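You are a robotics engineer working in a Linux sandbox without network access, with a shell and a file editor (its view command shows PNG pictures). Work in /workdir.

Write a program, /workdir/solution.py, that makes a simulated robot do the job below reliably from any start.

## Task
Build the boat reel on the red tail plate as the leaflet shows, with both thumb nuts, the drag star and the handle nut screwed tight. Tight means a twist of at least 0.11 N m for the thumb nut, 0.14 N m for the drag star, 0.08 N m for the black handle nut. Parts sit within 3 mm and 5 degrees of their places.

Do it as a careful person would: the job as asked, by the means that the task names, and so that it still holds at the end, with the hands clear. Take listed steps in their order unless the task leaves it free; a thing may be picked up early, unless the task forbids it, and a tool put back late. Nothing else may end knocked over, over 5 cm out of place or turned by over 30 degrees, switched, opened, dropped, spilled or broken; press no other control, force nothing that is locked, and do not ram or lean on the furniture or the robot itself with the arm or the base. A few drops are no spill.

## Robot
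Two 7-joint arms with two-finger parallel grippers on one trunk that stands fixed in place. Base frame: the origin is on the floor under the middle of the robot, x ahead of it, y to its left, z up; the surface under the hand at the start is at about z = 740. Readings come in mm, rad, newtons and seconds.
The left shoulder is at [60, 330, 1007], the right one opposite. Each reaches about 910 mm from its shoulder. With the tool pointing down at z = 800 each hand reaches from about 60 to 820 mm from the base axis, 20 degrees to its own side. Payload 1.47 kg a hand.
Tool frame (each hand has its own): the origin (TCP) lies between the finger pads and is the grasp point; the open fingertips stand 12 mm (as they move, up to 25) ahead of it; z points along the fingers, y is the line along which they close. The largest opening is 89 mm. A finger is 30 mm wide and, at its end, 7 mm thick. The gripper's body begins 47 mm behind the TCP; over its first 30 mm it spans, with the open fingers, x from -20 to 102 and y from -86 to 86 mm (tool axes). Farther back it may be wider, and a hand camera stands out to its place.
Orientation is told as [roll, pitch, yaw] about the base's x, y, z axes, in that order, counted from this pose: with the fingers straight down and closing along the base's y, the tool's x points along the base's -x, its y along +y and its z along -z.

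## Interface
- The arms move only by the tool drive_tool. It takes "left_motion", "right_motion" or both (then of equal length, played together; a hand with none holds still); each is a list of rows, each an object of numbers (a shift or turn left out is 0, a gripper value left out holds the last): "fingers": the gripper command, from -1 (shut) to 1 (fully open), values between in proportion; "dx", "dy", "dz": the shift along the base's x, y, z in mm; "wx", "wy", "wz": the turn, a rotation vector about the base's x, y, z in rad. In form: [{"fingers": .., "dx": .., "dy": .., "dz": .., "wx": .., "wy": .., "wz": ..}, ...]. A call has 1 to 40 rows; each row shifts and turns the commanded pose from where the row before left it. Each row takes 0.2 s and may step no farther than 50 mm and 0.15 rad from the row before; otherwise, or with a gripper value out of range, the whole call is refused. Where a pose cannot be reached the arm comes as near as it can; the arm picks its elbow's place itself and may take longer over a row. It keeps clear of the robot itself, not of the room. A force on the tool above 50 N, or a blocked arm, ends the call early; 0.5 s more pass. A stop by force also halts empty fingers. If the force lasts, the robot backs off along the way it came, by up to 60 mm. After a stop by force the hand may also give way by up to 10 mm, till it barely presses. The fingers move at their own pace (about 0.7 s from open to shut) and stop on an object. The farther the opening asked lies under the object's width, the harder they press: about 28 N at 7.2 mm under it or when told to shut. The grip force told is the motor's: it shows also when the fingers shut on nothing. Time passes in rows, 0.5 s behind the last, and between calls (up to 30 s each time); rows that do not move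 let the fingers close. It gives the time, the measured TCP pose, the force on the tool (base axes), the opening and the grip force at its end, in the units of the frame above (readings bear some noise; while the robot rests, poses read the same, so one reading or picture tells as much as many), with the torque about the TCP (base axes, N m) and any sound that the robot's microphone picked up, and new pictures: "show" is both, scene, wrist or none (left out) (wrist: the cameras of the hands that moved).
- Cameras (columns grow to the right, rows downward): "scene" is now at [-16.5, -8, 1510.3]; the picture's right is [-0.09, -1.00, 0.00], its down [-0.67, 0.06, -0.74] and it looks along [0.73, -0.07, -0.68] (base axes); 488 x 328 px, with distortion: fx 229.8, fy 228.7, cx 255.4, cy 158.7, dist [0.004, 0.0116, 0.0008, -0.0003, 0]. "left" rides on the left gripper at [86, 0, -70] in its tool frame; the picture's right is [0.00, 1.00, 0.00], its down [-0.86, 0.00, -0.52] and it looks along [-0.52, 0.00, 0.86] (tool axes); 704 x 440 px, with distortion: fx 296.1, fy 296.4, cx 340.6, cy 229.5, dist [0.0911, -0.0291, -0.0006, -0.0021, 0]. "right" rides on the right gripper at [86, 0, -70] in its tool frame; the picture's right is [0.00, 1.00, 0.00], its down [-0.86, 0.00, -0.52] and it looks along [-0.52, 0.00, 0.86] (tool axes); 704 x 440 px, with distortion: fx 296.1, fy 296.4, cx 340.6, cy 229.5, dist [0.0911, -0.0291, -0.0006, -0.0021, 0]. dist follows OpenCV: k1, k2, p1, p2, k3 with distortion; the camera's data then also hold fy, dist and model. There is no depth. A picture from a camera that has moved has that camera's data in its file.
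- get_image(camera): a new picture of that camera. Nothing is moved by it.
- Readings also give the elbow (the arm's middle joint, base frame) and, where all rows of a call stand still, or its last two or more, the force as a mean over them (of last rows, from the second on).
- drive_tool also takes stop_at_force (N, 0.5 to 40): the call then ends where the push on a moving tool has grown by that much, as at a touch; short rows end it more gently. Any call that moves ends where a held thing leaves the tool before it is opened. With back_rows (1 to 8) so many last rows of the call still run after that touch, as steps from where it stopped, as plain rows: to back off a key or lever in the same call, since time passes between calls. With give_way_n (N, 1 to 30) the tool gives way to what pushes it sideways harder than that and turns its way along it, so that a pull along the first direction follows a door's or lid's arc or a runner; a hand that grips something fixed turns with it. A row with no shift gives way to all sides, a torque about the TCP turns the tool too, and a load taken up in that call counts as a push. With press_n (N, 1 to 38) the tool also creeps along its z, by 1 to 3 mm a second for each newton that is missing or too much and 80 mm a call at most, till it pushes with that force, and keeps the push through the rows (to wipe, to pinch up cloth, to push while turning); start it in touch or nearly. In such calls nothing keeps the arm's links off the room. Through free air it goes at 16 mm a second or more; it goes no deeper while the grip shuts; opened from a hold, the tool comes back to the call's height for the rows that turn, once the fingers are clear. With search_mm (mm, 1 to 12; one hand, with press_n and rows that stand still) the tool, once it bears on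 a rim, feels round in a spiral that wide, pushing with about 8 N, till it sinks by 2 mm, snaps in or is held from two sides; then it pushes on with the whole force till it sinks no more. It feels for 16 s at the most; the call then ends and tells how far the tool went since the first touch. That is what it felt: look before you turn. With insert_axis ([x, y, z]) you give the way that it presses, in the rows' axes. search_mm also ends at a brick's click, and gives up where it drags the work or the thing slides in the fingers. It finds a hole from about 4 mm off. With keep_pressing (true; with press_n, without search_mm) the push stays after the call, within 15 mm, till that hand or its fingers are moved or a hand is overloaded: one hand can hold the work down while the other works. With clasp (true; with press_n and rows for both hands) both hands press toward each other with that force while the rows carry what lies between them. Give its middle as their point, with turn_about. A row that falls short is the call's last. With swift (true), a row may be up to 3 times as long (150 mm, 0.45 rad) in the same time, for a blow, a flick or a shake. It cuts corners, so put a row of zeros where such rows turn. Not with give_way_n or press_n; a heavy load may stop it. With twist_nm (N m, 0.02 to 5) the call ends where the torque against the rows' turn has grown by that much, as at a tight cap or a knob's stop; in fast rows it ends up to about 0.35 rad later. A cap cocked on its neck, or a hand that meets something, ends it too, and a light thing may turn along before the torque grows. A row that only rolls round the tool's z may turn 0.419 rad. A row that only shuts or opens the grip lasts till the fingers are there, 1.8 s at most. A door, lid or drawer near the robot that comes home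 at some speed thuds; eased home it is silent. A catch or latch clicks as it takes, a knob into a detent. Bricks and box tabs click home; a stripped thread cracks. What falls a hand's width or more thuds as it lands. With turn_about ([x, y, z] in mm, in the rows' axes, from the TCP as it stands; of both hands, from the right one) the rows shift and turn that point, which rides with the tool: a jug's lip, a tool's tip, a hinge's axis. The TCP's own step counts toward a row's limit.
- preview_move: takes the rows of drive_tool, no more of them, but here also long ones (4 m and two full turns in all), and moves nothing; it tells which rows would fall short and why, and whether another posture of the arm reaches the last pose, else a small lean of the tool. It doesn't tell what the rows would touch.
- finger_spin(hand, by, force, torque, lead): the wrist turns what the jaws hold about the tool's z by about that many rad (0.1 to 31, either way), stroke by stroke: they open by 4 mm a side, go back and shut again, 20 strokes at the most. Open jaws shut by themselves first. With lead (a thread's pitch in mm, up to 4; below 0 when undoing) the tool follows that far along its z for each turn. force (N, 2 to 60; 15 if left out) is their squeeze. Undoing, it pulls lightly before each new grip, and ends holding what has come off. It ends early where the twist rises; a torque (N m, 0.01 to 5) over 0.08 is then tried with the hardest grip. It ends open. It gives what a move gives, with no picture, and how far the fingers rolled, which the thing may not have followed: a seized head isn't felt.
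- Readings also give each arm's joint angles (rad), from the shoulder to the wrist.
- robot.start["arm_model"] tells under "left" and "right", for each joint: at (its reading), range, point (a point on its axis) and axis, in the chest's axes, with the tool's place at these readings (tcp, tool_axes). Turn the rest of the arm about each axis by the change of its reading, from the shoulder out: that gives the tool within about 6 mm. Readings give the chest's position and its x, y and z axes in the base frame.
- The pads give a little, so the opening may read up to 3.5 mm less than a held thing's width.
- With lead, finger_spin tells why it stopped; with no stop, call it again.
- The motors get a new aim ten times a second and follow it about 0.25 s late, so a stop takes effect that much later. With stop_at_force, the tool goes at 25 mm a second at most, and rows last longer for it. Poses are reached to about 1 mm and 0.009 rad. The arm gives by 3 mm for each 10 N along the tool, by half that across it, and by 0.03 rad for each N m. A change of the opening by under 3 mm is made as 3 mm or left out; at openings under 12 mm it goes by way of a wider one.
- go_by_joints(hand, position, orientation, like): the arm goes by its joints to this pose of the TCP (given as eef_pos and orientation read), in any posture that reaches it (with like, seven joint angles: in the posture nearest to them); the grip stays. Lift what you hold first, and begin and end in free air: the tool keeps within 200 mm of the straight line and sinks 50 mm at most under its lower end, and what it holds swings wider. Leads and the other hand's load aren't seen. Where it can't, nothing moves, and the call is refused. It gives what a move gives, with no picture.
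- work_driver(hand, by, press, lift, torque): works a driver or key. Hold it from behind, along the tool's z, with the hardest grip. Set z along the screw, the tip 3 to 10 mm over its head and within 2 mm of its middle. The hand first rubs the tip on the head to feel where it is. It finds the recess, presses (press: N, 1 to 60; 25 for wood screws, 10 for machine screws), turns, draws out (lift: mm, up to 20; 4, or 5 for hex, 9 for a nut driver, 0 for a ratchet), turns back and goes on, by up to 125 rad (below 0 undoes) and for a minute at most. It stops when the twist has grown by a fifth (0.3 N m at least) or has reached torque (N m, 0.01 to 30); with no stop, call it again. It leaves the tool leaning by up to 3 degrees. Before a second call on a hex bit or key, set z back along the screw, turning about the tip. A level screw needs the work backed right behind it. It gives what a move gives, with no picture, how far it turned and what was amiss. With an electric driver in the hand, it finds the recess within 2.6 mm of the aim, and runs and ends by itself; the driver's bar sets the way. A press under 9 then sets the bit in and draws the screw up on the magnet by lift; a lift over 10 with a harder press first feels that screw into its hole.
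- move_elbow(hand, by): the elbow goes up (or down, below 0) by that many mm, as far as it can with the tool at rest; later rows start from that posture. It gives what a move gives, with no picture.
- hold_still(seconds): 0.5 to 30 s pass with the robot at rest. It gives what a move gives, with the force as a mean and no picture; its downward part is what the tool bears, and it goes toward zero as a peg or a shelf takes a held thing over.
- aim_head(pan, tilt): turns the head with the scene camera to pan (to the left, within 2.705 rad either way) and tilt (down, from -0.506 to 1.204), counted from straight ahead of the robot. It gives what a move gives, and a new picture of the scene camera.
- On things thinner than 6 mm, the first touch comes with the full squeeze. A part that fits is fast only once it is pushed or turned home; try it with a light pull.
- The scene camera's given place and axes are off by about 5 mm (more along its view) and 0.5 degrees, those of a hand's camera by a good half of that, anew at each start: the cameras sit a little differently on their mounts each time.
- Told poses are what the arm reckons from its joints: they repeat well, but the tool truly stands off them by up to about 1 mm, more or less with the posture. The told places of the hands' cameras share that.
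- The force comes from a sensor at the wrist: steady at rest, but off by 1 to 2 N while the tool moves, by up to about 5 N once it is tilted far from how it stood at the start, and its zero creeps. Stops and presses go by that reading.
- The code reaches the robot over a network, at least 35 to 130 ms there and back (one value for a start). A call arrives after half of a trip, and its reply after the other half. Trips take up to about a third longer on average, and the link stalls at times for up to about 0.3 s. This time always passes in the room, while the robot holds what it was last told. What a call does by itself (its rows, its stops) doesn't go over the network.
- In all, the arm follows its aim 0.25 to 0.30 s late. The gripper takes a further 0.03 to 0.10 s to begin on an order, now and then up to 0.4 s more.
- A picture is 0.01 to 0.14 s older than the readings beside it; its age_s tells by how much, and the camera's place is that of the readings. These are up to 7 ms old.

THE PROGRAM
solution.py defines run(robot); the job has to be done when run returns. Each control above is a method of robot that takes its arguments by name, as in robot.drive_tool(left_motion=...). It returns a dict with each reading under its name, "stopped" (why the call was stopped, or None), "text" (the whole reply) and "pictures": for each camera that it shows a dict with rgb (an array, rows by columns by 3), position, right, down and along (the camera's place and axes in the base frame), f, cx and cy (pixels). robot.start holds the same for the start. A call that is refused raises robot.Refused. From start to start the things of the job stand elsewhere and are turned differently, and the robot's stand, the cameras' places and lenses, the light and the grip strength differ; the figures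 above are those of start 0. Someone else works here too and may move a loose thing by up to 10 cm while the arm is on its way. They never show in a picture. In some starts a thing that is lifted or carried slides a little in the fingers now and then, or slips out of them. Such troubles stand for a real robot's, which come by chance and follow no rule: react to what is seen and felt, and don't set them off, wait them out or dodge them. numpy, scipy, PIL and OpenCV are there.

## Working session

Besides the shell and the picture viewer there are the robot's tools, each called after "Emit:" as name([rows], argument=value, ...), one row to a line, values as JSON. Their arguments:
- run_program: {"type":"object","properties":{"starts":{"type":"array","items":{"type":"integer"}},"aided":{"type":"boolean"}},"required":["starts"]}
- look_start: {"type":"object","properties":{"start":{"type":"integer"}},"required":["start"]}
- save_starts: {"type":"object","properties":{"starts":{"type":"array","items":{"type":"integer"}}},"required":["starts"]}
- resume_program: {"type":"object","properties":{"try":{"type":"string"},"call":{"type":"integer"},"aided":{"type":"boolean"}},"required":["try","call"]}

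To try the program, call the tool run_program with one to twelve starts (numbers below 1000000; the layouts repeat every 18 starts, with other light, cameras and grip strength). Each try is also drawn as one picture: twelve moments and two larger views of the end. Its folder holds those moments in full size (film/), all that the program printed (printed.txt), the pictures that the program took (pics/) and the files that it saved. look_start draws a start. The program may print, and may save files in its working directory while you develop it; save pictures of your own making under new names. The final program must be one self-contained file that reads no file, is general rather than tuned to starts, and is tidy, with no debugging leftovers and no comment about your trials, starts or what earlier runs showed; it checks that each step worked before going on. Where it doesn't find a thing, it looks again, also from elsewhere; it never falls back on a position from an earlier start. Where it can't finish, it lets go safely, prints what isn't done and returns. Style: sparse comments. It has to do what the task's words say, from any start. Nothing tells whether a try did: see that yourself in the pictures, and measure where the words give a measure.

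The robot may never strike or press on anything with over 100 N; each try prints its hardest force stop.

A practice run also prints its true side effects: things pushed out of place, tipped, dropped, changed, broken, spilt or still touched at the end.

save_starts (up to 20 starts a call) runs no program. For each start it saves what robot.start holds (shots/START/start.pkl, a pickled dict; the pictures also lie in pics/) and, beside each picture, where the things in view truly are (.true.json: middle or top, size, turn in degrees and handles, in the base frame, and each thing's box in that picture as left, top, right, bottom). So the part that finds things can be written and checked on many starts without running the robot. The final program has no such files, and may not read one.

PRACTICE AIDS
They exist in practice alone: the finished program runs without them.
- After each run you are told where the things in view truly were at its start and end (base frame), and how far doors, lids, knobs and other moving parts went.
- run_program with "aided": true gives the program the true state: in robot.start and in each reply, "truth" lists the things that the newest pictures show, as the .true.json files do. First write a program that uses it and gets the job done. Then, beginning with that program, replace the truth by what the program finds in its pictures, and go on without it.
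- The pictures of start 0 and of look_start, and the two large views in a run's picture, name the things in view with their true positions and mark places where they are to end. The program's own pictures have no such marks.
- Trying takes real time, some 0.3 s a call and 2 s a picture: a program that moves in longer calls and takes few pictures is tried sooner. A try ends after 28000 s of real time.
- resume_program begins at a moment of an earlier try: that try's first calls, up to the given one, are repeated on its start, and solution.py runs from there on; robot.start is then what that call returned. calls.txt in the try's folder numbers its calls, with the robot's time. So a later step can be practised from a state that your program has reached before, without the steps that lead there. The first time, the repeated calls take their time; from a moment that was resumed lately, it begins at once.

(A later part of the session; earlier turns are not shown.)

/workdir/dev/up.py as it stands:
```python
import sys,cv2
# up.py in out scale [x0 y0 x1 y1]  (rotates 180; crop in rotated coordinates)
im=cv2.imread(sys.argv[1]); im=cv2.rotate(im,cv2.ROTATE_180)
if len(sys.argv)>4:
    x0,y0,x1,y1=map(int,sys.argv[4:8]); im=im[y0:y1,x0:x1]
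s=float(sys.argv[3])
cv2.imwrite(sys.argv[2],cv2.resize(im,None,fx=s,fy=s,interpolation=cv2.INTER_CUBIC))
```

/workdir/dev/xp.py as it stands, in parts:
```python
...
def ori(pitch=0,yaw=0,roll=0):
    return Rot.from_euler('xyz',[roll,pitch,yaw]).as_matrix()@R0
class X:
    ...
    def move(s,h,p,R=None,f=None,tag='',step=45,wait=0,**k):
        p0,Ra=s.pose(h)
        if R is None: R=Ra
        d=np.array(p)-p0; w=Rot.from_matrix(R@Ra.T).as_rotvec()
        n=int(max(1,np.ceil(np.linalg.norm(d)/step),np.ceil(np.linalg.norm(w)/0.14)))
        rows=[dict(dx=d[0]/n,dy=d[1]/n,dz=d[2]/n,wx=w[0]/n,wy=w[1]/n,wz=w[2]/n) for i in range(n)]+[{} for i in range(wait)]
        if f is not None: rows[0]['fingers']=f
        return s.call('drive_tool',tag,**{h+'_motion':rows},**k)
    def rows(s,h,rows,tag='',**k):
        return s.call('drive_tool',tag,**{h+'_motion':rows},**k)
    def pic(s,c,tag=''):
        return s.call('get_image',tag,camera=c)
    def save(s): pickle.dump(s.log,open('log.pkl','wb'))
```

```bash
cd /workdir; cut -c1-150 runs/004_start0/printed.txt | head -50; python3 -c "
import pickle,cv2,numpy as np
L=pickle.load(open('runs/004_start0/log.pkl','rb'))
ims=[r['pictures']['left']['rgb'][:,:,::-1] for t,r in L[1:] if r.get('pictures')]
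print([list(r.keys()) for t,r in L[1:] if r.get('pictures')][0])
ims=[cv2.resize(i[::-1,::-1][90:400,180:540],None,fx=1.5,fy=1.5,interpolation=cv2.INTER_CUBIC) for i in ims]
cv2.imwrite('v/m.png',np.vstack([np.hstack(ims[:3]),np.hstack(ims[3:])]))
"
```

```text
1  drive_tool t 1.2 rt 2.4 left [450.0, 329.6, 999.9] [-0.002, 0.005, 0.0] F [0.1, -0.4, 0.0] [0.06, 0.0, -0.02] w 88.8 0.0 []
2  drive_tool t 2.9 rt 3.5 right [450.3, -150.9, 799.7] [0.0, 0.002, -0.5] F [-0.4, -0.4, 0.2] [0.05, -0.05, 0.0] w 88.8 0.0 []
3 fix drive_tool t 3.8 rt 1.7 right [449.5, -149.7, 799.9] [0.0, 0.0, -0.499] F [0.2, 0.2, -0.1] [-0.04, 0.03, 0.01] w 88.8 0.1 []
4 fix drive_tool t 4.6 rt 1.5 right [450.8, -150.1, 799.9] [0.002, 0.0, -0.5] F [-0.1, 0.3, -0.2] [-0.04, -0.01, 0.0] w 88.8 0.1 []
5 fix drive_tool t 5.4 rt 1.6 right [449.7, -149.8, 801.1] [0.0, 0.0, -0.499] F [0.2, 0.3, -0.1] [-0.04, 0.03, 0.0] w 88.8 0.0 []
6 fix drive_tool t 6.2 rt 1.9 right [449.9, -149.7, 799.9] [0.002, 0.0, -0.5] F [0.1, 0.2, 0.0] [-0.03, 0.02, 0.0] w 88.8 0.0 []
7 zero drive_tool t 7.1 rt 1.4 right [449.9, -149.7, 799.9] [0.002, 0.0, -0.5] F [0.1, 0.2, 0.0] [-0.03, 0.01, 0.0] w 88.8 0.0 []
8 zero drive_tool t 7.9 rt 1.8 right [449.9, -149.7, 799.9] [0.002, 0.0, -0.5] F [0.2, 0.1, -0.1] [-0.02, 0.03, 0.0] w 88.8 0.1 []
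9 zero drive_tool t 8.7 rt 1.4 right [449.9, -149.7, 799.9] [0.002, 0.0, -0.5] F [0.1, 0.2, -0.1] [-0.03, 0.02, 0.0] w 88.8 0.0 []
10 dx.3 drive_tool t 9.6 rt 1.3 right [449.9, -149.7, 799.9] [0.002, 0.0, -0.5] F [0.3, 0.0, 0.1] [-0.01, 0.04, 0.0] w 88.8 0.0 []
11 dx.3 drive_tool t 10.4 rt 1.5 right [451.1, -149.8, 799.8] [0.0, 0.0, -0.5] F [0.4, 0.1, -0.2] [-0.02, 0.06, 0.0] w 88.8 0.1 []
12 dx.3 drive_tool t 11.2 rt 1.3 right [451.1, -149.7, 799.8] [0.002, 0.0, -0.5] F [0.1, 0.2, -0.2] [-0.03, 0.01, 0.0] w 88.8 0.0 []
13 dx.3 drive_tool t 12.0 rt 1.7 right [451.1, -149.7, 799.8] [0.002, 0.0, -0.5] F [0.2, 0.1, -0.1] [-0.03, 0.02, 0.0] w 88.8 0.0 []
14  drive_tool t 13.5 rt 2.6 right [450.3, -150.2, 774.9] [-0.005, -0.004, -0.501] F [-0.1, 0.1, 0.0] [-0.02, -0.02, 0.0] w 88.8 0.0 []
15 touch1.00 drive_tool t 17.7 rt 6.9 right [450.8, -149.5, 752.4] [-0.004, -0.004, -0.501] F [-0.6, -0.1, 1.1] [0.0, -0.05, 0.02] w 88.8 0.0 ["stoppe
16  drive_tool t 18.9 rt 2.3 right [450.8, -149.5, 752.4] [-0.004, -0.004, -0.501] F [-0.6, -0.2, 0.8] [0.03, -0.06, 0.01] w 88.8 0.0 []
17  drive_tool t 20.3 rt 2.1 right [450.7, -149.9, 752.2] [-0.002, -0.004, -0.503] F [1.4, 0.1, 2.4] [0.09, -0.06, -0.07] w 88.8 0.6 []
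18  drive_tool t 21.7 rt 2.0 right [449.0, -150.6, 774.0] [-0.004, 0.003, -0.503] F [0.1, 0.0, 0.0] [0.0, 0.01, 0.0] w 77.9 0.1 []
19 touch0.75 drive_tool t 25.2 rt 5.3 right [450.0, -149.7, 756.2] [-0.002, 0.002, -0.503] F [-0.1, -0.4, 0.7] [0.02, 0.0, 0.0] w 77.9 0.1 ["stopped i
20  drive_tool t 26.5 rt 2.2 right [449.6, -150.4, 756.4] [-0.004, 0.002, -0.503] F [0.1, 0.0, 0.2] [-0.01, 0.01, 0.0] w 77.9 0.1 []
21  drive_tool t 27.9 rt 2.2 right [449.8, -150.4, 756.2] [0.0, 0.002, -0.503] F [0.1, -0.1, 2.4] [0.01, -0.04, 0.01] w 77.9 0.0 []
22  drive_tool t 29.3 rt 3.6 right [449.4, -149.9, 774.4] [0.0, 0.0, -0.497] F [0.0, 0.2, 0.0] [-0.03, 0.0, 0.0] w 66.7 0.1 []
23 touch0.50 drive_tool t 32.3 rt 4.3 right [449.9, -149.5, 759.4] [0.0, 0.0, -0.497] F [0.3, 0.5, 0.6] [-0.06, 0.03, 0.01] w 66.7 0.1 ["stopped in ro
24  drive_tool t 33.5 rt 4.1 right [449.8, -149.5, 759.5] [0.0, 0.0, -0.497] F [0.2, 0.4, 0.5] [-0.05, 0.02, 0.01] w 66.7 0.0 []
25  drive_tool t 35.0 rt 3.0 right [449.9, -149.4, 759.4] [0.0, 0.0, -0.497] F [-0.2, 0.2, 2.5] [-0.06, 0.07, 0.0] w 67.3 0.8 []
26  drive_tool t 36.4 rt 3.7 right [450.0, -150.8, 774.1] [0.0, 0.0, -0.497] F [0.0, 0.4, -0.2] [-0.06, -0.01, 0.01] w 56.1 0.1 []
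27 touch0.25 drive_tool t 39.0 rt 6.5 right [449.7, -150.3, 761.9] [0.0, 0.0, -0.499] F [0.3, 0.2, 0.2] [-0.02, 0.01, 0.01] w 56.1 0.1 ["stopped in ro
28  drive_tool t 40.3 rt 2.9 right [449.7, -150.3, 761.9] [0.0, 0.0, -0.498] F [0.1, 0.4, 0.1] [-0.05, 0.01, 0.01] w 56.1 0.2 []
29  drive_tool t 41.7 rt 2.9 right [449.8, -150.2, 761.8] [0.0, 0.0, -0.499] F [-0.4, 0.1, 2.5] [-0.01, -0.01, 0.01] w 56.1 0.9 []
30  drive_tool t 43.2 rt 2.5 right [449.9, -150.3, 774.0] [0.0, 0.0, -0.499] F [-0.1, 0.1, -0.1] [-0.01, -0.02, 0.0] w 43.9 0.0 []
31 touch0.00 drive_tool t 45.6 rt 3.8 right [450.3, -150.4, 763.6] [0.0, 0.0, -0.499] F [0.3, 0.4, 0.3] [-0.06, 0.02, 0.0] w 43.9 0.0 ["stopped in row
32  drive_tool t 46.9 rt 3.1 right [450.2, -150.4, 763.6] [0.0, 0.0, -0.499] F [0.3, 0.3, 0.2] [-0.04, 0.04, 0.0] w 43.9 0.0 []
33  drive_tool t 48.3 rt 2.3 right [450.3, -150.3, 763.5] [0.0, 0.0, -0.499] F [-0.6, 0.0, 2.7] [-0.06, 0.05, -0.02] w 44.6 0.5 []
34  drive_tool t 49.7 rt 3.1 right [449.5, -150.1, 774.0] [0.0, 0.0, -0.499] F [0.0, 0.4, -0.1] [-0.05, 0.0, 0.0] w 34.3 0.0 []
35 touch-0.25 drive_tool t 52.1 rt 4.8 right [449.8, -149.7, 764.5] [0.0, 0.0, -0.497] F [-0.1, 0.3, 0.3] [-0.05, -0.02, 0.01] w 34.3 0.2 ["stopped in
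36  drive_tool t 53.3 rt 3.1 right [449.7, -149.8, 764.5] [0.0, 0.0, -0.499] F [0.2, 0.5, 0.0] [-0.08, 0.02, 0.0] w 34.3 0.0 []
37  drive_tool t 54.8 rt 2.7 right [450.0, -149.8, 764.6] [0.0, 0.0, -0.499] F [-0.7, 0.0, 2.7] [-0.05, 0.02, 0.01] w 33.3 0.0 []
38  drive_tool t 56.3 rt 2.5 right [449.9, -150.1, 773.9] [0.0, 0.0, -0.508] F [0.0, 0.2, -0.1] [-0.04, 0.0, -0.01] w 21.4 0.0 []
39 touch-0.50 drive_tool t 58.5 rt 3.9 right [449.8, -149.6, 765.0] [0.0, 0.0, -0.508] F [0.2, 0.4, 0.1] [-0.06, 0.01, 0.01] w 21.4 0.0 ["stopped in r
40  drive_tool t 59.8 rt 3.0 right [449.7, -149.7, 765.0] [0.0, 0.0, -0.508] F [0.0, 0.3, 0.0] [-0.04, 0.0, 0.0] w 21.4 0.1 []
41  drive_tool t 61.2 rt 2.4 right [449.8, -149.6, 765.0] [0.0, 0.0, -0.508] F [-0.8, 0.1, 2.5] [-0.08, 0.02, 0.01] w 21.4 0.7 []
42  drive_tool t 62.6 rt 2.2 right [449.4, -151.0, 773.8] [0.0, 0.0, -0.494] F [0.1, 0.2, -0.3] [-0.04, 0.0, 0.0] w 13.2 0.1 []
43 touch-0.70 drive_tool t 64.8 rt 3.5 right [450.0, -150.5, 765.1] [0.0, 0.0, -0.494] F [0.1, 0.2, 0.2] [-0.03, -0.02, 0.0] w 13.2 0.0 ["stopped in r
44  drive_tool t 66.0 rt 2.5 right [449.9, -150.5, 765.1] [0.0, 0.0, -0.494] F [0.0, 0.2, 0.4] [-0.03, -0.02, 0.01] w 13.2 0.1 []
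45  drive_tool t 67.4 rt 2.4 right [450.0, -150.4, 765.1] [0.0, 0.0, -0.494] F [-0.8, -0.2, 2.4] [-0.03, 0.0, -0.01] w 13.5 0.3 []
46  drive_tool t 68.9 rt 3.0 right [449.7, -150.4, 773.8] [-0.002, 0.0, -0.503] F [-0.2, 0.0, -0.1] [0.0, -0.05, 0.0] w 4.3 0.1 []
47 touch-0.90 drive_tool t 71.1 rt 4.8 right [449.9, -150.3, 764.8] [-0.002, 0.0, -0.503] F [-0.3, 0.3, 0.0] [-0.04, -0.05, 0.01] w 4.3 0.0 ["stopped 
48  drive_tool t 72.3 rt 3.8 right [449.9, -150.3, 764.8] [-0.002, 0.0, -0.503] F [-0.2, 0.3, 0.4] [-0.05, -0.04, 0.01] w 4.3 0.1 []
49  drive_tool t 73.8 rt 4.0 right [450.0, -150.2, 764.7] [-0.002, 0.0, -0.503] F [-1.0, -0.1, 2.5] [-0.06, -0.04, 0.01] w 4.3 0.0 []
50  drive_tool t 75.2 rt 3.2 right [449.8, -150.3, 773.9] [-0.002, 0.0, -0.503] F [-0.2, 0.0, 0.1] [0.01, -0.04, 0.01] w 0.0 22.4 []
['stopped', 'text', 'taken', 'pictures']
```

View /workdir/v/m.png

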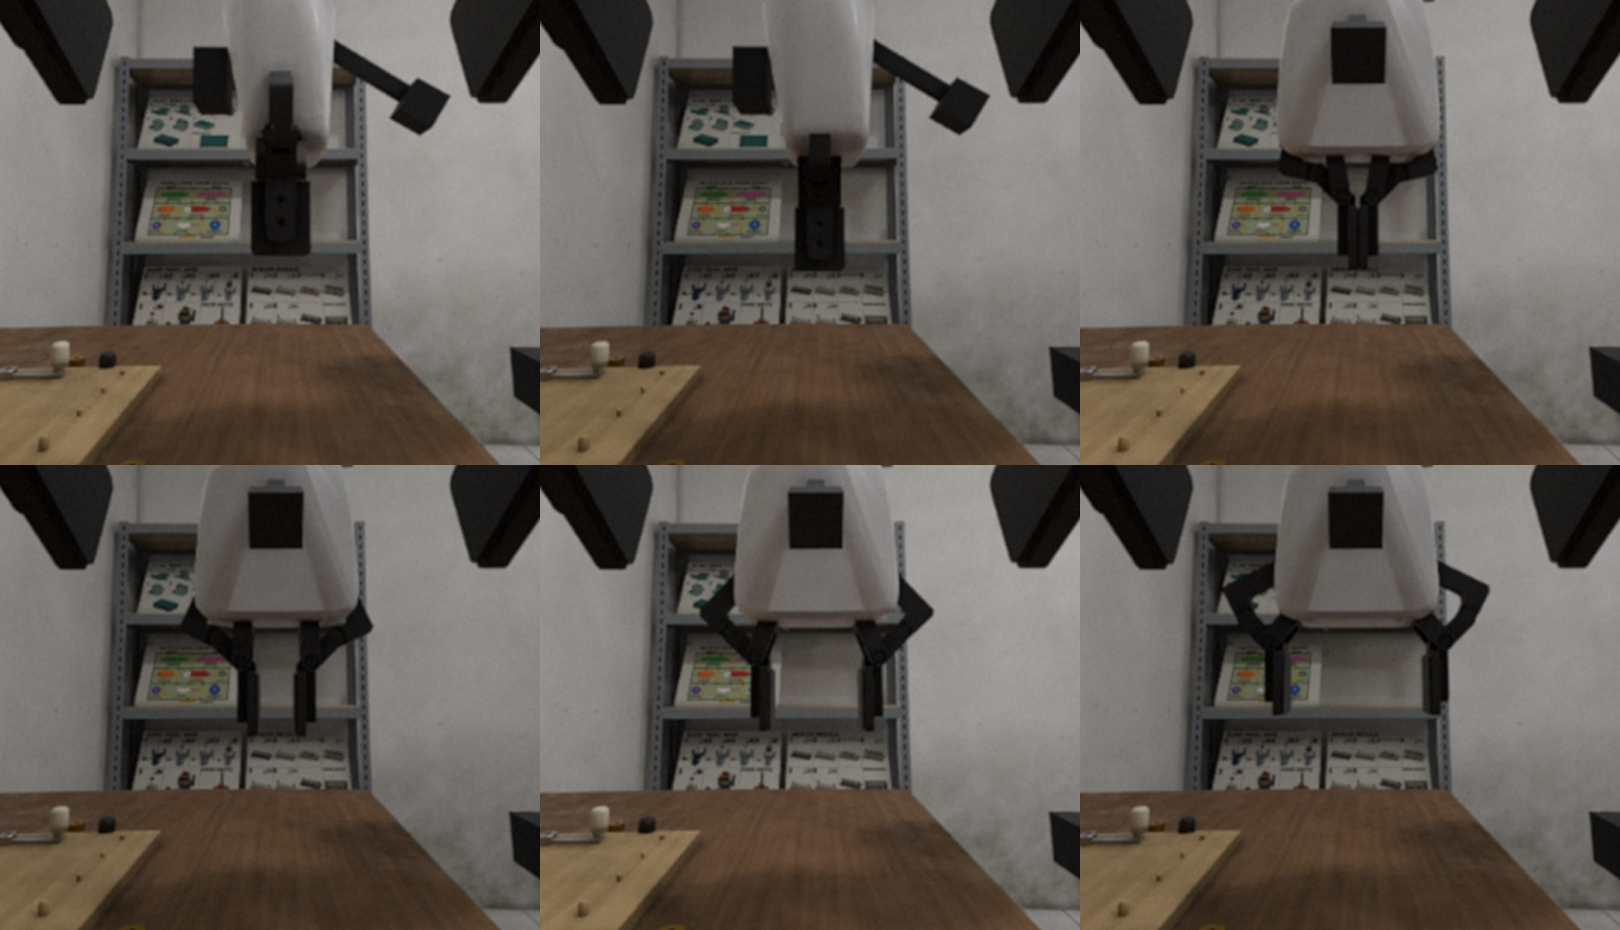

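```bash
cd /workdir
cat > solution.py <<'EOF'
import sys; sys.path.insert(0,'/workdir/dev')
from xp import *
def run(robot):
    x=X(robot)
    print('wall',time.time())
    try:
        x.move('right',[680,-250,840],ori(0,-0.3),show='wrist',wait=2)
        for i in range(6): x.rows('right',[dict(dy=0.3)],tag='dy',show='wrist')
        for i in range(4): x.rows('right',[dict(dy=-0.3)],tag='dy-',show='wrist')
        for i in range(4): x.rows('right',[dict(dx=0.3)],tag='dx',show='wrist')
        for i in range(3): x.rows('right',[dict(dz=0.4)],tag='dz',show='wrist')
        x.rows('right',[dict(dy=30),{},dict(dy=-30)],tag='y30',show='wrist')
        x.pic('right')
        x.rows('right',[dict(dy=-30),{},dict(dy=30)],tag='y-30',show='wrist')
        x.rows('right',[dict(dx=-30),{},dict(dx=30)],tag='x-30',show='wrist')
        x.rows('right',[dict(dz=30),{},dict(dz=-30)],tag='z30',show='wrist')
        x.rows('right',[dict(dz=-30),{},dict(dz=30)],tag='z-30',show='wrist')
        x.rows('right',[dict(wz=-0.4)]*3+[{}]+[dict(wz=0.4)]*3,tag='wz',show='wrist')
    finally:
        x.save()
        print('wall',time.time())
EOF
```

```text
(no output)
```

Emit:
run_program(starts=[0,2,4,6])

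```text
start 0: the program ran to its end; ended at 26 s after 25 calls; force stops 0; side effects: none; picture: runs/005_start0/film.png
truly, at the start (base frame, mm): yellow spool middle [559.0, 186.0, 761.0], turned 78.0 degrees; frame pillar middle [847.0, 340.0, 762.0], turned -47.0 degrees; frame pillar middle [782.0, 122.0, 762.0], turned -158.0 degrees; reel foot middle [648.0, 147.0, 752.0], turned -90.0 degrees; bridge plate middle [756.0, 370.0, 794.0], turned -90.0 degrees; steel pinion middle [640.0, 487.0, 746.0], turned -13.0 degrees; brass main gear middle [582.0, 319.0, 744.0], turned 66.0 degrees; black drag washer middle [642.0, -90.0, 760.0], turned -90.0 degrees; brass spacer middle [756.0, -202.0, 762.0], turned 32.0 degrees; red side cover middle [754.0, -117.0, 767.0], turned -90.0 degrees; crank handle middle [745.0, -295.0, 769.0], turned -90.0 degrees; thumb nut middle [721.0, -374.0, 745.0], turned -134.0 degrees; thumb nut middle [576.0, -126.0, 745.0], turned 38.0 degrees; drag star middle [546.0, -1.0, 744.0], turned 81.0 degrees; black handle nut middle [668.0, -327.0, 760.0], turned 148.0 degrees; drive board middle [710.0, -195.0, 751.0], turned -90.0 degrees
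truly, at the end (base frame, mm): yellow spool middle [559.0, 186.0, 761.0], turned 78.0 degrees; frame pillar middle [847.0, 340.0, 762.0], turned -47.0 degrees; frame pillar middle [782.0, 122.0, 762.0], turned -158.0 degrees; reel foot middle [648.0, 147.0, 752.0], turned -90.0 degrees; bridge plate middle [756.0, 370.0, 794.0], turned -90.0 degrees; steel pinion middle [640.0, 487.0, 746.0], turned -13.0 degrees; brass main gear middle [582.0, 319.0, 744.0], turned 66.0 degrees; black drag washer middle [642.0, -90.0, 760.0], turned -90.0 degrees; brass spacer middle [756.0, -202.0, 762.0], turned 32.0 degrees; red side cover middle [754.0, -117.0, 767.0], turned -90.0 degrees; crank handle middle [745.0, -295.0, 769.0], turned -90.0 degrees; thumb nut middle [721.0, -374.0, 745.0], turned -134.0 degrees; thumb nut middle [576.0, -126.0, 745.0], turned 38.0 degrees; drag star middle [546.0, -1.0, 744.0], turned 81.0 degrees; black handle nut middle [668.0, -327.0, 760.0], turned 148.0 degrees; drive board middle [710.0, -195.0, 751.0], turned -90.0 degrees
.299] F [0.1, 0.1, 0.2] [-0.01, 0.01, 0.0] w 88.8 0.1 []
7 dy drive_tool t 7.4 rt 3.0 right [680.6, -248.2, 840.0] [0.002, 0.002, -0.299] F [0.0, 0.0, -0.1] [-0.01, 0.0, 0.0] w 88.8 0.0 []
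8 dy- drive_tool t 8.3 rt 2.8 right [680.6, -248.4, 839.9] [0.002, 0.002, -0.3] F [0.0, 0.0, -0.3] [0.0, -0.01, 0.0] w 88.8 0.2 []
9 dy- drive_tool t 9.1 rt 3.0 right [680.6, -249.4, 840.2] [0.002, 0.002, -0.3] F [-0.2, 0.0, -0.2] [-0.01, -0.03, 0.0] w 88.8 0.0 []
10 dy- drive_tool t 10.0 rt 2.8 right [680.6, -249.3, 840.3] [0.002, 0.002, -0.3] F [-0.1, 0.0, -0.1] [0.0, -0.02, 0.0] w 88.8 0.2 []
11 dy- drive_tool t 10.8 rt 2.7 right [680.6, -249.3, 840.2] [0.002, 0.002, -0.3] F [0.1, 0.1, -0.1] [-0.02, 0.01, 0.0] w 88.8 0.0 []
12 dx drive_tool t 11.7 rt 2.8 right [680.6, -249.3, 840.2] [0.002, 0.002, -0.3] F [0.0, 0.1, 0.0] [-0.01, -0.01, 0.0] w 88.8 0.1 []
13 dx drive_tool t 12.5 rt 2.9 right [680.6, -249.3, 840.2] [0.002, 0.002, -0.3] F [0.0, 0.3, -0.1] [-0.05, 0.0, 0.0] w 88.8 0.0 []
14 dx drive_tool t 13.3 rt 3.1 right [681.6, -249.5, 839.8] [0.002, 0.002, -0.3] F [-0.1, 0.3, -0.1] [-0.04, -0.02, 0.0] w 88.8 0.1 []
15 dx drive_tool t 14.2 rt 3.0 right [681.6, -249.5, 839.8] [0.002, 0.002, -0.3] F [0.0, 0.3, -0.3] [-0.05, -0.02, 0.0] w 88.8 0.0 []
16 dz drive_tool t 15.1 rt 3.3 right [681.6, -249.4, 839.8] [0.002, 0.002, -0.299] F [0.2, 0.2, 0.0] [-0.03, 0.01, 0.0] w 88.8 0.0 []
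17 dz drive_tool t 15.9 rt 3.0 right [681.6, -249.5, 841.1] [0.002, 0.002, -0.3] F [0.0, -0.1, 0.1] [0.01, 0.0, 0.0] w 88.8 0.0 []
18 dz drive_tool t 16.7 rt 3.6 right [681.6, -249.5, 841.0] [0.002, 0.002, -0.3] F [0.1, 0.1, 0.0] [-0.01, 0.01, 0.0] w 88.8 0.1 []
19 y30 drive_tool t 18.1 rt 4.3 right [681.9, -250.0, 841.5] [0.002, 0.002, -0.3] F [0.1, -0.1, 0.0] [0.0, 0.02, 0.0] w 88.8 0.0 []
get_image taken
21 y-30 drive_tool t 19.6 rt 4.1 right [681.5, -249.6, 841.7] [0.002, 0.002, -0.299] F [-0.3, 0.6, -0.2] [-0.06, -0.04, 0.01] w 88.8 0.1 []
22 x-30 drive_tool t 20.8 rt 3.9 right [681.3, -250.1, 841.8] [0.002, 0.002, -0.3] F [0.2, 0.1, 0.2] [-0.02, 0.01, 0.0] w 88.8 0.1 []
23 z30 drive_tool t 22.2 rt 4.3 right [681.5, -250.2, 840.8] [0.0, 0.002, -0.3] F [-0.2, 0.2, -0.3] [-0.03, -0.03, 0.0] w 88.8 0.0 []
24 z-30 drive_tool t 23.5 rt 4.2 right [681.3, -249.8, 840.7] [0.002, 0.002, -0.3] F [0.0, 0.3, -0.3] [-0.03, 0.0, 0.0] w 88.8 0.1 []
25 wz drive_tool t 25.5 rt 5.5 right [681.7, -249.1, 841.9] [0.0, 0.002, -0.299] F [-0.2, 0.0, 0.1] [0.02, -0.03, 0.0] w 88.8 0.1 []
wall 1798440529.7594354

start 2: the program ran to its end; ended at 27 s after 25 calls; force stops 0; side effects: none; picture: runs/005_start2/film.png
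truly, at the start (base frame, mm): yellow spool middle [623.0, 200.0, 773.0], turned -75.0 degrees; frame pillar middle [777.0, 353.0, 762.0], turned 92.0 degrees; frame pillar middle [756.0, 114.0, 774.0], turned 165.0 degrees; reel foot middle [751.0, 205.0, 760.0], turned 1.0 degrees; bridge plate middle [706.0, 320.0, 794.0], turned -90.0 degrees; steel pinion middle [748.0, 81.0, 746.0], turned 60.0 degrees; brass main gear middle [446.0, 112.0, 744.0], turned 46.0 degrees; black drag washer middle [599.0, -124.0, 760.0], turned -90.0 degrees; brass spacer middle [527.0, -356.0, 750.0], turned 30.0 degrees; red side cover middle [711.0, -150.0, 767.0], turned -90.0 degrees; crank handle middle [703.0, -328.0, 769.0], turned -90.0 degrees; thumb nut middle [507.0, 100.0, 745.0], turned -83.0 degrees; thumb nut middle [512.0, -152.0, 745.0], turned 65.0 degrees; drag star middle [554.0, -274.0, 750.0], turned -164.0 degrees; black handle nut middle [603.0, -441.0, 748.0], turned -178.0 degrees; tail plate middle [640.0, -6.0, 797.0], turned -90.0 degrees
truly, at the end (base frame, mm): yellow spool middle [623.0, 200.0, 773.0], turned -75.0 degrees; frame pillar middle [777.0, 353.0, 762.0], turned 92.0 degrees; frame pillar middle [756.0, 114.0, 774.0], turned 165.0 degrees; reel foot middle [751.0, 205.0, 760.0], turned 1.0 degrees; bridge plate middle [706.0, 320.0, 794.0], turned -90.0 degrees; steel pinion middle [748.0, 81.0, 746.0], turned 60.0 degrees; brass main gear middle [446.0, 112.0, 744.0], turned 46.0 degrees; black drag washer middle [599.0, -124.0, 760.0], turned -90.0 degrees; brass spacer middle [527.0, -356.0, 750.0], turned 30.0 degrees; red side cover middle [711.0, -150.0, 767.0], turned -90.0 degrees; crank handle middle [703.0, -328.0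, 769.0], turned -90.0 degrees; thumb nut middle [507.0, 100.0, 745.0], turned -83.0 degrees; thumb nut middle [512.0, -152.0, 745.0], turned 65.0 degrees; drag star middle [554.0, -274.0, 750.0], turned -164.0 degrees; black handle nut middle [603.0, -441.0, 748.0], turned -178.0 degrees; drive board middle [668.0, -229.0, 751.0], turned -90.0 degrees
 right [680.5, -248.1, 839.6] [-0.002, 0.004, -0.298] F [-0.2, 0.5, -0.4] [-0.07, -0.02, -0.01] w 88.8 0.1 []
8 dy- drive_tool t 8.7 rt 2.7 right [680.5, -248.2, 839.6] [-0.002, 0.004, -0.298] F [-0.3, 0.5, -0.3] [-0.07, -0.04, -0.01] w 88.8 0.2 []
9 dy- drive_tool t 9.6 rt 2.9 right [680.4, -249.2, 839.4] [-0.002, 0.004, -0.298] F [-0.2, 0.5, -0.2] [-0.08, -0.02, -0.01] w 88.8 0.0 []
10 dy- drive_tool t 10.5 rt 2.8 right [680.4, -249.1, 839.5] [-0.002, 0.004, -0.298] F [-0.1, 0.6, -0.3] [-0.09, -0.02, -0.01] w 88.8 0.0 []
11 dy- drive_tool t 11.3 rt 3.1 right [680.4, -249.1, 839.4] [-0.002, 0.004, -0.298] F [-0.1, 0.6, -0.4] [-0.1, -0.01, -0.01] w 88.8 0.0 []
12 dx drive_tool t 12.2 rt 3.0 right [680.4, -249.1, 839.4] [-0.002, 0.004, -0.298] F [-0.1, 0.5, -0.3] [-0.08, -0.02, -0.01] w 88.8 0.0 []
13 dx drive_tool t 13.1 rt 3.3 right [680.4, -249.1, 839.4] [-0.002, 0.004, -0.298] F [-0.1, 0.5, -0.3] [-0.08, -0.02, -0.01] w 88.8 0.0 []
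14 dx drive_tool t 14.0 rt 3.0 right [681.8, -249.3, 839.4] [-0.003, 0.005, -0.298] F [-0.4, 0.3, 0.1] [-0.05, -0.06, -0.01] w 88.8 0.1 []
15 dx drive_tool t 14.9 rt 3.3 right [681.8, -249.3, 839.5] [-0.002, 0.004, -0.298] F [-0.5, 0.4, 0.0] [-0.06, -0.07, 0.0] w 88.8 0.1 []
16 dz drive_tool t 15.7 rt 3.6 right [681.6, -249.2, 840.5] [-0.002, 0.004, -0.298] F [-0.1, 0.2, -0.1] [-0.03, -0.01, -0.01] w 88.8 0.0 []
17 dz drive_tool t 16.6 rt 3.7 right [681.6, -249.2, 840.4] [-0.002, 0.004, -0.298] F [0.0, 0.3, -0.1] [-0.04, 0.01, -0.01] w 88.8 0.1 []
18 dz drive_tool t 17.4 rt 3.2 right [681.5, -249.1, 841.4] [-0.002, 0.004, -0.298] F [0.1, 0.4, 0.1] [-0.07, 0.03, -0.01] w 88.8 0.0 []
19 y30 drive_tool t 18.9 rt 4.4 right [681.4, -249.2, 840.7] [-0.002, 0.004, -0.298] F [-0.4, 0.4, 0.1] [-0.07, -0.05, -0.01] w 88.8 0.0 []
get_image taken
21 y-30 drive_tool t 20.4 rt 4.2 right [681.0, -250.0, 841.0] [0.002, 0.0, -0.304] F [-0.2, 0.3, 0.0] [-0.06, -0.02, -0.01] w 88.8 0.0 []
22 x-30 drive_tool t 21.6 rt 4.2 right [681.5, -249.0, 841.5] [0.002, 0.0, -0.302] F [-0.3, 0.6, 0.0] [-0.08, -0.05, -0.01] w 88.8 0.0 []
23 z30 drive_tool t 23.1 rt 4.4 right [681.2, -249.4, 841.3] [0.002, 0.0, -0.302] F [-0.4, 0.6, 0.0] [-0.09, -0.04, 0.0] w 88.8 0.1 []
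24 z-30 drive_tool t 24.5 rt 4.1 right [681.2, -249.0, 841.5] [0.002, -0.002, -0.302] F [0.0, 0.3, 0.4] [-0.03, 0.0, -0.01] w 88.8 0.0 []
25 wz drive_tool t 26.6 rt 5.5 right [681.8, -248.9, 841.7] [0.0, 0.0, -0.293] F [0.0, 0.6, -0.2] [-0.08, 0.01, 0.0] w 88.8 0.0 []
wall 1798440535.3607678

start 4: the program ran to its end; ended at 26 s after 25 calls; force stops 0; side effects: none; picture: runs/005_start4/film.png
truly, at the start (base frame, mm): yellow spool middle [583.0, 131.0, 773.0], turned -4.0 degrees; frame pillar middle [523.0, 121.0, 762.0], turned 58.0 degrees; frame pillar middle [764.0, 42.0, 762.0], turned 1.0 degrees; reel foot middle [553.0, 287.0, 759.0], turned -180.0 degrees; bridge plate middle [706.0, 320.0, 794.0], turned -90.0 degrees; steel pinion middle [800.0, 355.0, 746.0], turned -156.0 degrees; brass main gear middle [873.0, 315.0, 744.0], turned 102.0 degrees; black drag washer middle [592.0, -140.0, 760.0], turned -90.0 degrees; brass spacer middle [545.0, -275.0, 755.0], turned 151.0 degrees; red side cover middle [708.0, -193.0, 767.0], turned 21.0 degrees; crank handle middle [695.0, -345.0, 769.0], turned -90.0 degrees; thumb nut middle [741.0, -385.0, 749.0], turned -180.0 degrees; thumb nut middle [683.0, -399.0, 745.0], turned 61.0 degrees; drag star middle [478.0, -94.0, 744.0], turned 166.0 degrees; black handle nut middle [522.0, -409.0, 748.0], turned 83.0 degrees; drive board middle [660.0, -245.0, 751.0], turned -90.0 degrees
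truly, at the end (base frame, mm): yellow spool middle [583.0, 131.0, 773.0], turned -4.0 degrees; frame pillar middle [523.0, 121.0, 762.0], turned 58.0 degrees; frame pillar middle [764.0, 42.0, 762.0], turned 1.0 degrees; reel foot middle [553.0, 287.0, 759.0], turned -180.0 degrees; bridge plate middle [706.0, 320.0, 794.0], turned -90.0 degrees; steel pinion middle [800.0, 355.0, 746.0], turned -156.0 degrees; brass main gear middle [873.0, 315.0, 744.0], turned 102.0 degrees; black drag washer middle [592.0, -140.0, 760.0], turned -90.0 degrees; brass spacer middle [545.0, -275.0, 755.0], turned 151.0 degrees; red side cover middle [708.0, -193.0, 767.0], turned 21.0 degrees; crank handle middle [695.0, -345.0, 769.0], turned -90.0 degrees; thumb nut middle [741.0, -385.0, 749.0], turned -180.0 degrees; thumb nut middle [683.0, -399.0, 745.0], turned 61.0 degrees; drag star middle [478.0, -94.0, 744.0], turned 166.0 degrees; black handle nut middle [522.0, -409.0, 748.0], turned 83.0 degrees; drive board middle [660.0, -245.0, 751.0], turned -90.0 degrees
302] F [-0.1, 0.1, -0.1] [-0.01, -0.02, 0.0] w 88.8 0.2 []
7 dy drive_tool t 7.8 rt 2.8 right [680.2, -248.9, 839.2] [0.002, 0.0, -0.302] F [0.0, 0.0, -0.1] [0.0, 0.0, 0.0] w 88.8 0.0 []
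8 dy- drive_tool t 8.6 rt 2.7 right [680.2, -249.0, 839.2] [0.002, 0.0, -0.302] F [0.0, 0.0, 0.0] [0.01, 0.0, 0.0] w 88.8 0.1 []
9 dy- drive_tool t 9.4 rt 2.7 right [680.2, -249.0, 839.2] [0.002, 0.0, -0.302] F [0.1, 0.0, -0.1] [0.0, 0.0, 0.0] w 88.8 0.0 []
10 dy- drive_tool t 10.2 rt 2.7 right [680.1, -250.1, 839.1] [0.002, 0.0, -0.302] F [-0.1, -0.1, -0.2] [0.01, -0.01, 0.0] w 88.8 0.0 []
11 dy- drive_tool t 11.0 rt 2.6 right [680.0, -249.9, 839.2] [0.002, 0.0, -0.302] F [-0.1, 0.1, -0.1] [0.0, -0.02, 0.0] w 88.8 0.1 []
12 dx drive_tool t 11.8 rt 3.1 right [680.0, -249.9, 839.2] [0.002, 0.0, -0.302] F [-0.1, 0.0, -0.2] [0.0, -0.02, 0.0] w 88.8 0.2 []
13 dx drive_tool t 12.6 rt 2.7 right [680.0, -249.9, 839.2] [0.002, 0.0, -0.302] F [-0.2, 0.0, -0.3] [0.0, -0.03, 0.0] w 88.8 0.1 []
14 dx drive_tool t 13.4 rt 2.8 right [680.0, -249.9, 839.2] [0.002, 0.0, -0.302] F [-0.2, -0.1, -0.2] [0.02, -0.03, 0.0] w 88.8 0.1 []
15 dx drive_tool t 14.2 rt 3.1 right [681.2, -249.9, 839.2] [0.002, 0.0, -0.302] F [-0.2, 0.1, -0.2] [-0.01, -0.03, 0.0] w 88.8 0.1 []
16 dz drive_tool t 15.1 rt 2.9 right [681.2, -250.2, 840.1] [0.002, 0.0, -0.302] F [-0.1, -0.1, -0.4] [0.02, -0.02, 0.0] w 88.8 0.1 []
17 dz drive_tool t 15.9 rt 3.1 right [681.3, -250.2, 840.1] [0.002, 0.0, -0.302] F [-0.1, 0.0, -0.3] [0.01, -0.02, 0.0] w 88.8 0.1 []
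18 dz drive_tool t 16.7 rt 2.9 right [681.1, -250.0, 841.0] [0.002, 0.0, -0.302] F [0.1, 0.0, -0.4] [0.01, 0.01, 0.0] w 88.8 0.0 []
19 y30 drive_tool t 18.0 rt 4.7 right [680.9, -250.5, 840.7] [0.002, 0.0, -0.302] F [0.0, -0.4, -0.3] [0.05, 0.0, 0.02] w 88.8 0.0 []
get_image taken
21 y-30 drive_tool t 19.6 rt 4.3 right [680.6, -250.3, 840.6] [0.002, 0.0, -0.302] F [0.0, 0.2, 0.1] [-0.01, -0.01, 0.01] w 88.8 0.1 []
22 x-30 drive_tool t 20.8 rt 3.9 right [680.9, -250.4, 840.8] [0.0, 0.003, -0.302] F [0.4, -0.5, 0.0] [0.06, 0.06, 0.0] w 88.8 0.1 []
23 z30 drive_tool t 22.1 rt 4.2 right [681.2, -249.8, 840.9] [0.0, 0.002, -0.302] F [0.0, -0.4, -0.2] [0.07, 0.0, 0.01] w 88.8 0.0 []
24 z-30 drive_tool t 23.5 rt 4.4 right [680.6, -250.2, 840.7] [0.002, 0.0, -0.302] F [0.2, 0.0, -0.2] [0.01, 0.02, 0.0] w 88.8 0.1 []
25 wz drive_tool t 25.5 rt 5.2 right [681.1, -249.7, 840.9] [0.002, -0.002, -0.299] F [0.3, -0.1, -0.3] [0.01, 0.04, 0.01] w 88.8 0.1 []
wall 1798440531.704581

start 6: the program ran to its end; ended at 27 s after 25 calls; force stops 0; side effects: none; picture: runs/005_start6/film.png
truly, at the start (base frame, mm): yellow spool middle [556.0, 417.0, 761.0], turned 136.0 degrees; frame pillar middle [633.0, 154.0, 774.0], turned 12.0 degrees; frame pillar middle [535.0, 56.0, 762.0], turned 140.0 degrees; reel foot middle [522.0, 291.0, 762.0], turned -130.0 degrees; bridge plate middle [706.0, 320.0, 794.0], turned -90.0 degrees; steel pinion middle [793.0, 77.0, 746.0], turned 179.0 degrees; brass main gear middle [726.0, 199.0, 756.0], turned -23.0 degrees; black drag washer middle [592.0, -140.0, 760.0], turned -90.0 degrees; brass spacer middle [771.0, 16.0, 750.0], turned 33.0 degrees; red side cover middle [704.0, -167.0, 767.0], turned -90.0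 degrees; crank handle middle [695.0, -345.0, 769.0], turned -90.0 degrees; thumb nut middle [519.0, -198.0, 745.0], turned 112.0 degrees; thumb nut middle [607.0, -425.0, 745.0], turned 141.0 degrees; drag star middle [605.0, -265.0, 756.0], turned 18.0 degrees; black handle nut middle [786.0, -90.0, 748.0], turned -95.0 degrees; frame board middle [660.0, 245.0, 758.0], turned -90.0 degrees
truly, at the end (base frame, mm): yellow spool middle [556.0, 417.0, 761.0], turned 136.0 degrees; frame pillar middle [633.0, 154.0, 774.0], turned 12.0 degrees; frame pillar middle [535.0, 56.0, 762.0], turned 140.0 degrees; reel foot middle [522.0, 291.0, 762.0], turned -130.0 degrees; bridge plate middle [706.0, 320.0, 794.0], turned -90.0 degrees; steel pinion middle [793.0, 77.0, 746.0], turned 179.0 degrees; brass main gear middle [726.0, 199.0, 756.0], turned -23.0 degrees; black drag washer middle [592.0, -140.0, 760.0], turned -90.0 degrees; brass spacer middle [771.0, 16.0, 750.0], turned 33.0 degrees; red side cover middle [704.0, -167.0, 767.0], turned -90.0 degrees; crank handle middle [695.0, -345.0, 769.0], turned -90.0 degrees; thumb nut middle [607.0, -425.0, 745.0], turned 141.0 degrees; drag star middle [605.0, -265.0, 756.0], turned 18.0 degrees; black handle nut middle [786.0, -90.0, 748.0], turned -95.0 degrees; drive board middle [660.0, -245.0, 751.0], turned -90.0 degrees; tail plate middle [640.0, -6.0, 797.0], turned -90.0 degrees
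.0, 0.0, -0.298] F [0.0, -0.4, 0.0] [0.07, -0.01, 0.0] w 88.7 0.0 []
7 dy drive_tool t 8.3 rt 3.0 right [680.0, -248.2, 840.2] [0.0, 0.0, -0.298] F [0.0, -0.2, -0.1] [0.03, -0.02, 0.01] w 88.7 0.1 []
8 dy- drive_tool t 9.1 rt 2.8 right [679.9, -248.3, 840.2] [0.0, 0.0, -0.298] F [-0.1, -0.2, -0.2] [0.02, -0.03, 0.01] w 88.7 0.0 []
9 dy- drive_tool t 10.0 rt 2.8 right [680.2, -249.3, 840.3] [0.0, 0.0, -0.298] F [0.1, -0.1, -0.4] [0.01, -0.01, 0.0] w 88.7 0.0 []
10 dy- drive_tool t 10.9 rt 2.8 right [680.2, -249.2, 840.3] [0.0, 0.0, -0.298] F [0.1, -0.2, -0.3] [0.01, 0.0, 0.01] w 88.7 0.1 []
11 dy- drive_tool t 11.7 rt 2.7 right [680.2, -249.2, 840.3] [0.0, 0.0, -0.298] F [0.0, -0.2, -0.3] [0.02, 0.0, 0.01] w 88.7 0.0 []
12 dx drive_tool t 12.6 rt 3.1 right [680.2, -249.2, 840.3] [0.0, 0.0, -0.298] F [-0.1, -0.1, 0.0] [0.0, -0.03, 0.0] w 88.7 0.2 []
13 dx drive_tool t 13.5 rt 3.0 right [680.2, -249.2, 840.3] [0.0, 0.0, -0.298] F [0.1, -0.2, -0.4] [0.03, 0.0, 0.01] w 88.7 0.0 []
14 dx drive_tool t 14.3 rt 3.0 right [680.2, -249.2, 840.3] [0.0, 0.0, -0.298] F [0.0, -0.1, -0.1] [0.0, -0.02, 0.01] w 88.7 0.1 []
15 dx drive_tool t 15.2 rt 3.2 right [681.3, -249.1, 840.4] [0.0, -0.002, -0.298] F [0.1, -0.4, 0.2] [0.05, 0.0, 0.01] w 88.7 0.1 []
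16 dz drive_tool t 16.1 rt 3.3 right [681.1, -249.3, 841.1] [0.0, 0.0, -0.298] F [-0.2, -0.3, 0.0] [0.05, -0.04, 0.0] w 88.7 0.0 []
17 dz drive_tool t 16.9 rt 3.6 right [681.1, -249.3, 841.1] [0.0, 0.0, -0.298] F [-0.1, -0.1, -0.1] [0.0, -0.02, 0.0] w 88.7 0.0 []
18 dz drive_tool t 17.8 rt 3.1 right [681.1, -249.3, 841.0] [0.0, 0.0, -0.298] F [0.2, -0.3, -0.3] [0.03, 0.02, 0.0] w 88.7 0.1 []
19 y30 drive_tool t 19.4 rt 5.1 right [680.8, -249.8, 842.2] [0.002, 0.0, -0.298] F [-0.1, -0.4, 0.1] [0.05, -0.02, 0.02] w 88.7 0.0 []
get_image taken
21 y-30 drive_tool t 20.8 rt 3.9 right [680.8, -249.7, 841.7] [-0.002, -0.002, -0.298] F [0.2, -0.3, 0.1] [0.05, 0.01, 0.0] w 88.7 0.0 []
22 x-30 drive_tool t 22.0 rt 4.0 right [681.1, -249.6, 842.2] [0.0, 0.0, -0.298] F [-0.2, -0.4, 0.1] [0.06, -0.05, 0.0] w 88.7 0.1 []
23 z30 drive_tool t 23.5 rt 4.6 right [681.0, -249.8, 841.7] [0.0, 0.0, -0.298] F [-0.1, -0.2, -0.2] [0.02, -0.02, 0.01] w 88.7 0.1 []
24 z-30 drive_tool t 24.7 rt 3.7 right [679.7, -249.5, 841.3] [0.0, 0.0, -0.298] F [-0.3, 0.0, -0.5] [0.01, -0.05, -0.01] w 88.7 0.0 []
25 wz drive_tool t 26.8 rt 5.2 right [680.7, -248.9, 841.6] [0.0, 0.0, -0.297] F [0.2, -0.1, -0.3] [0.01, 0.02, 0.0] w 88.7 0.0 []
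wall 1798440532.528242
```

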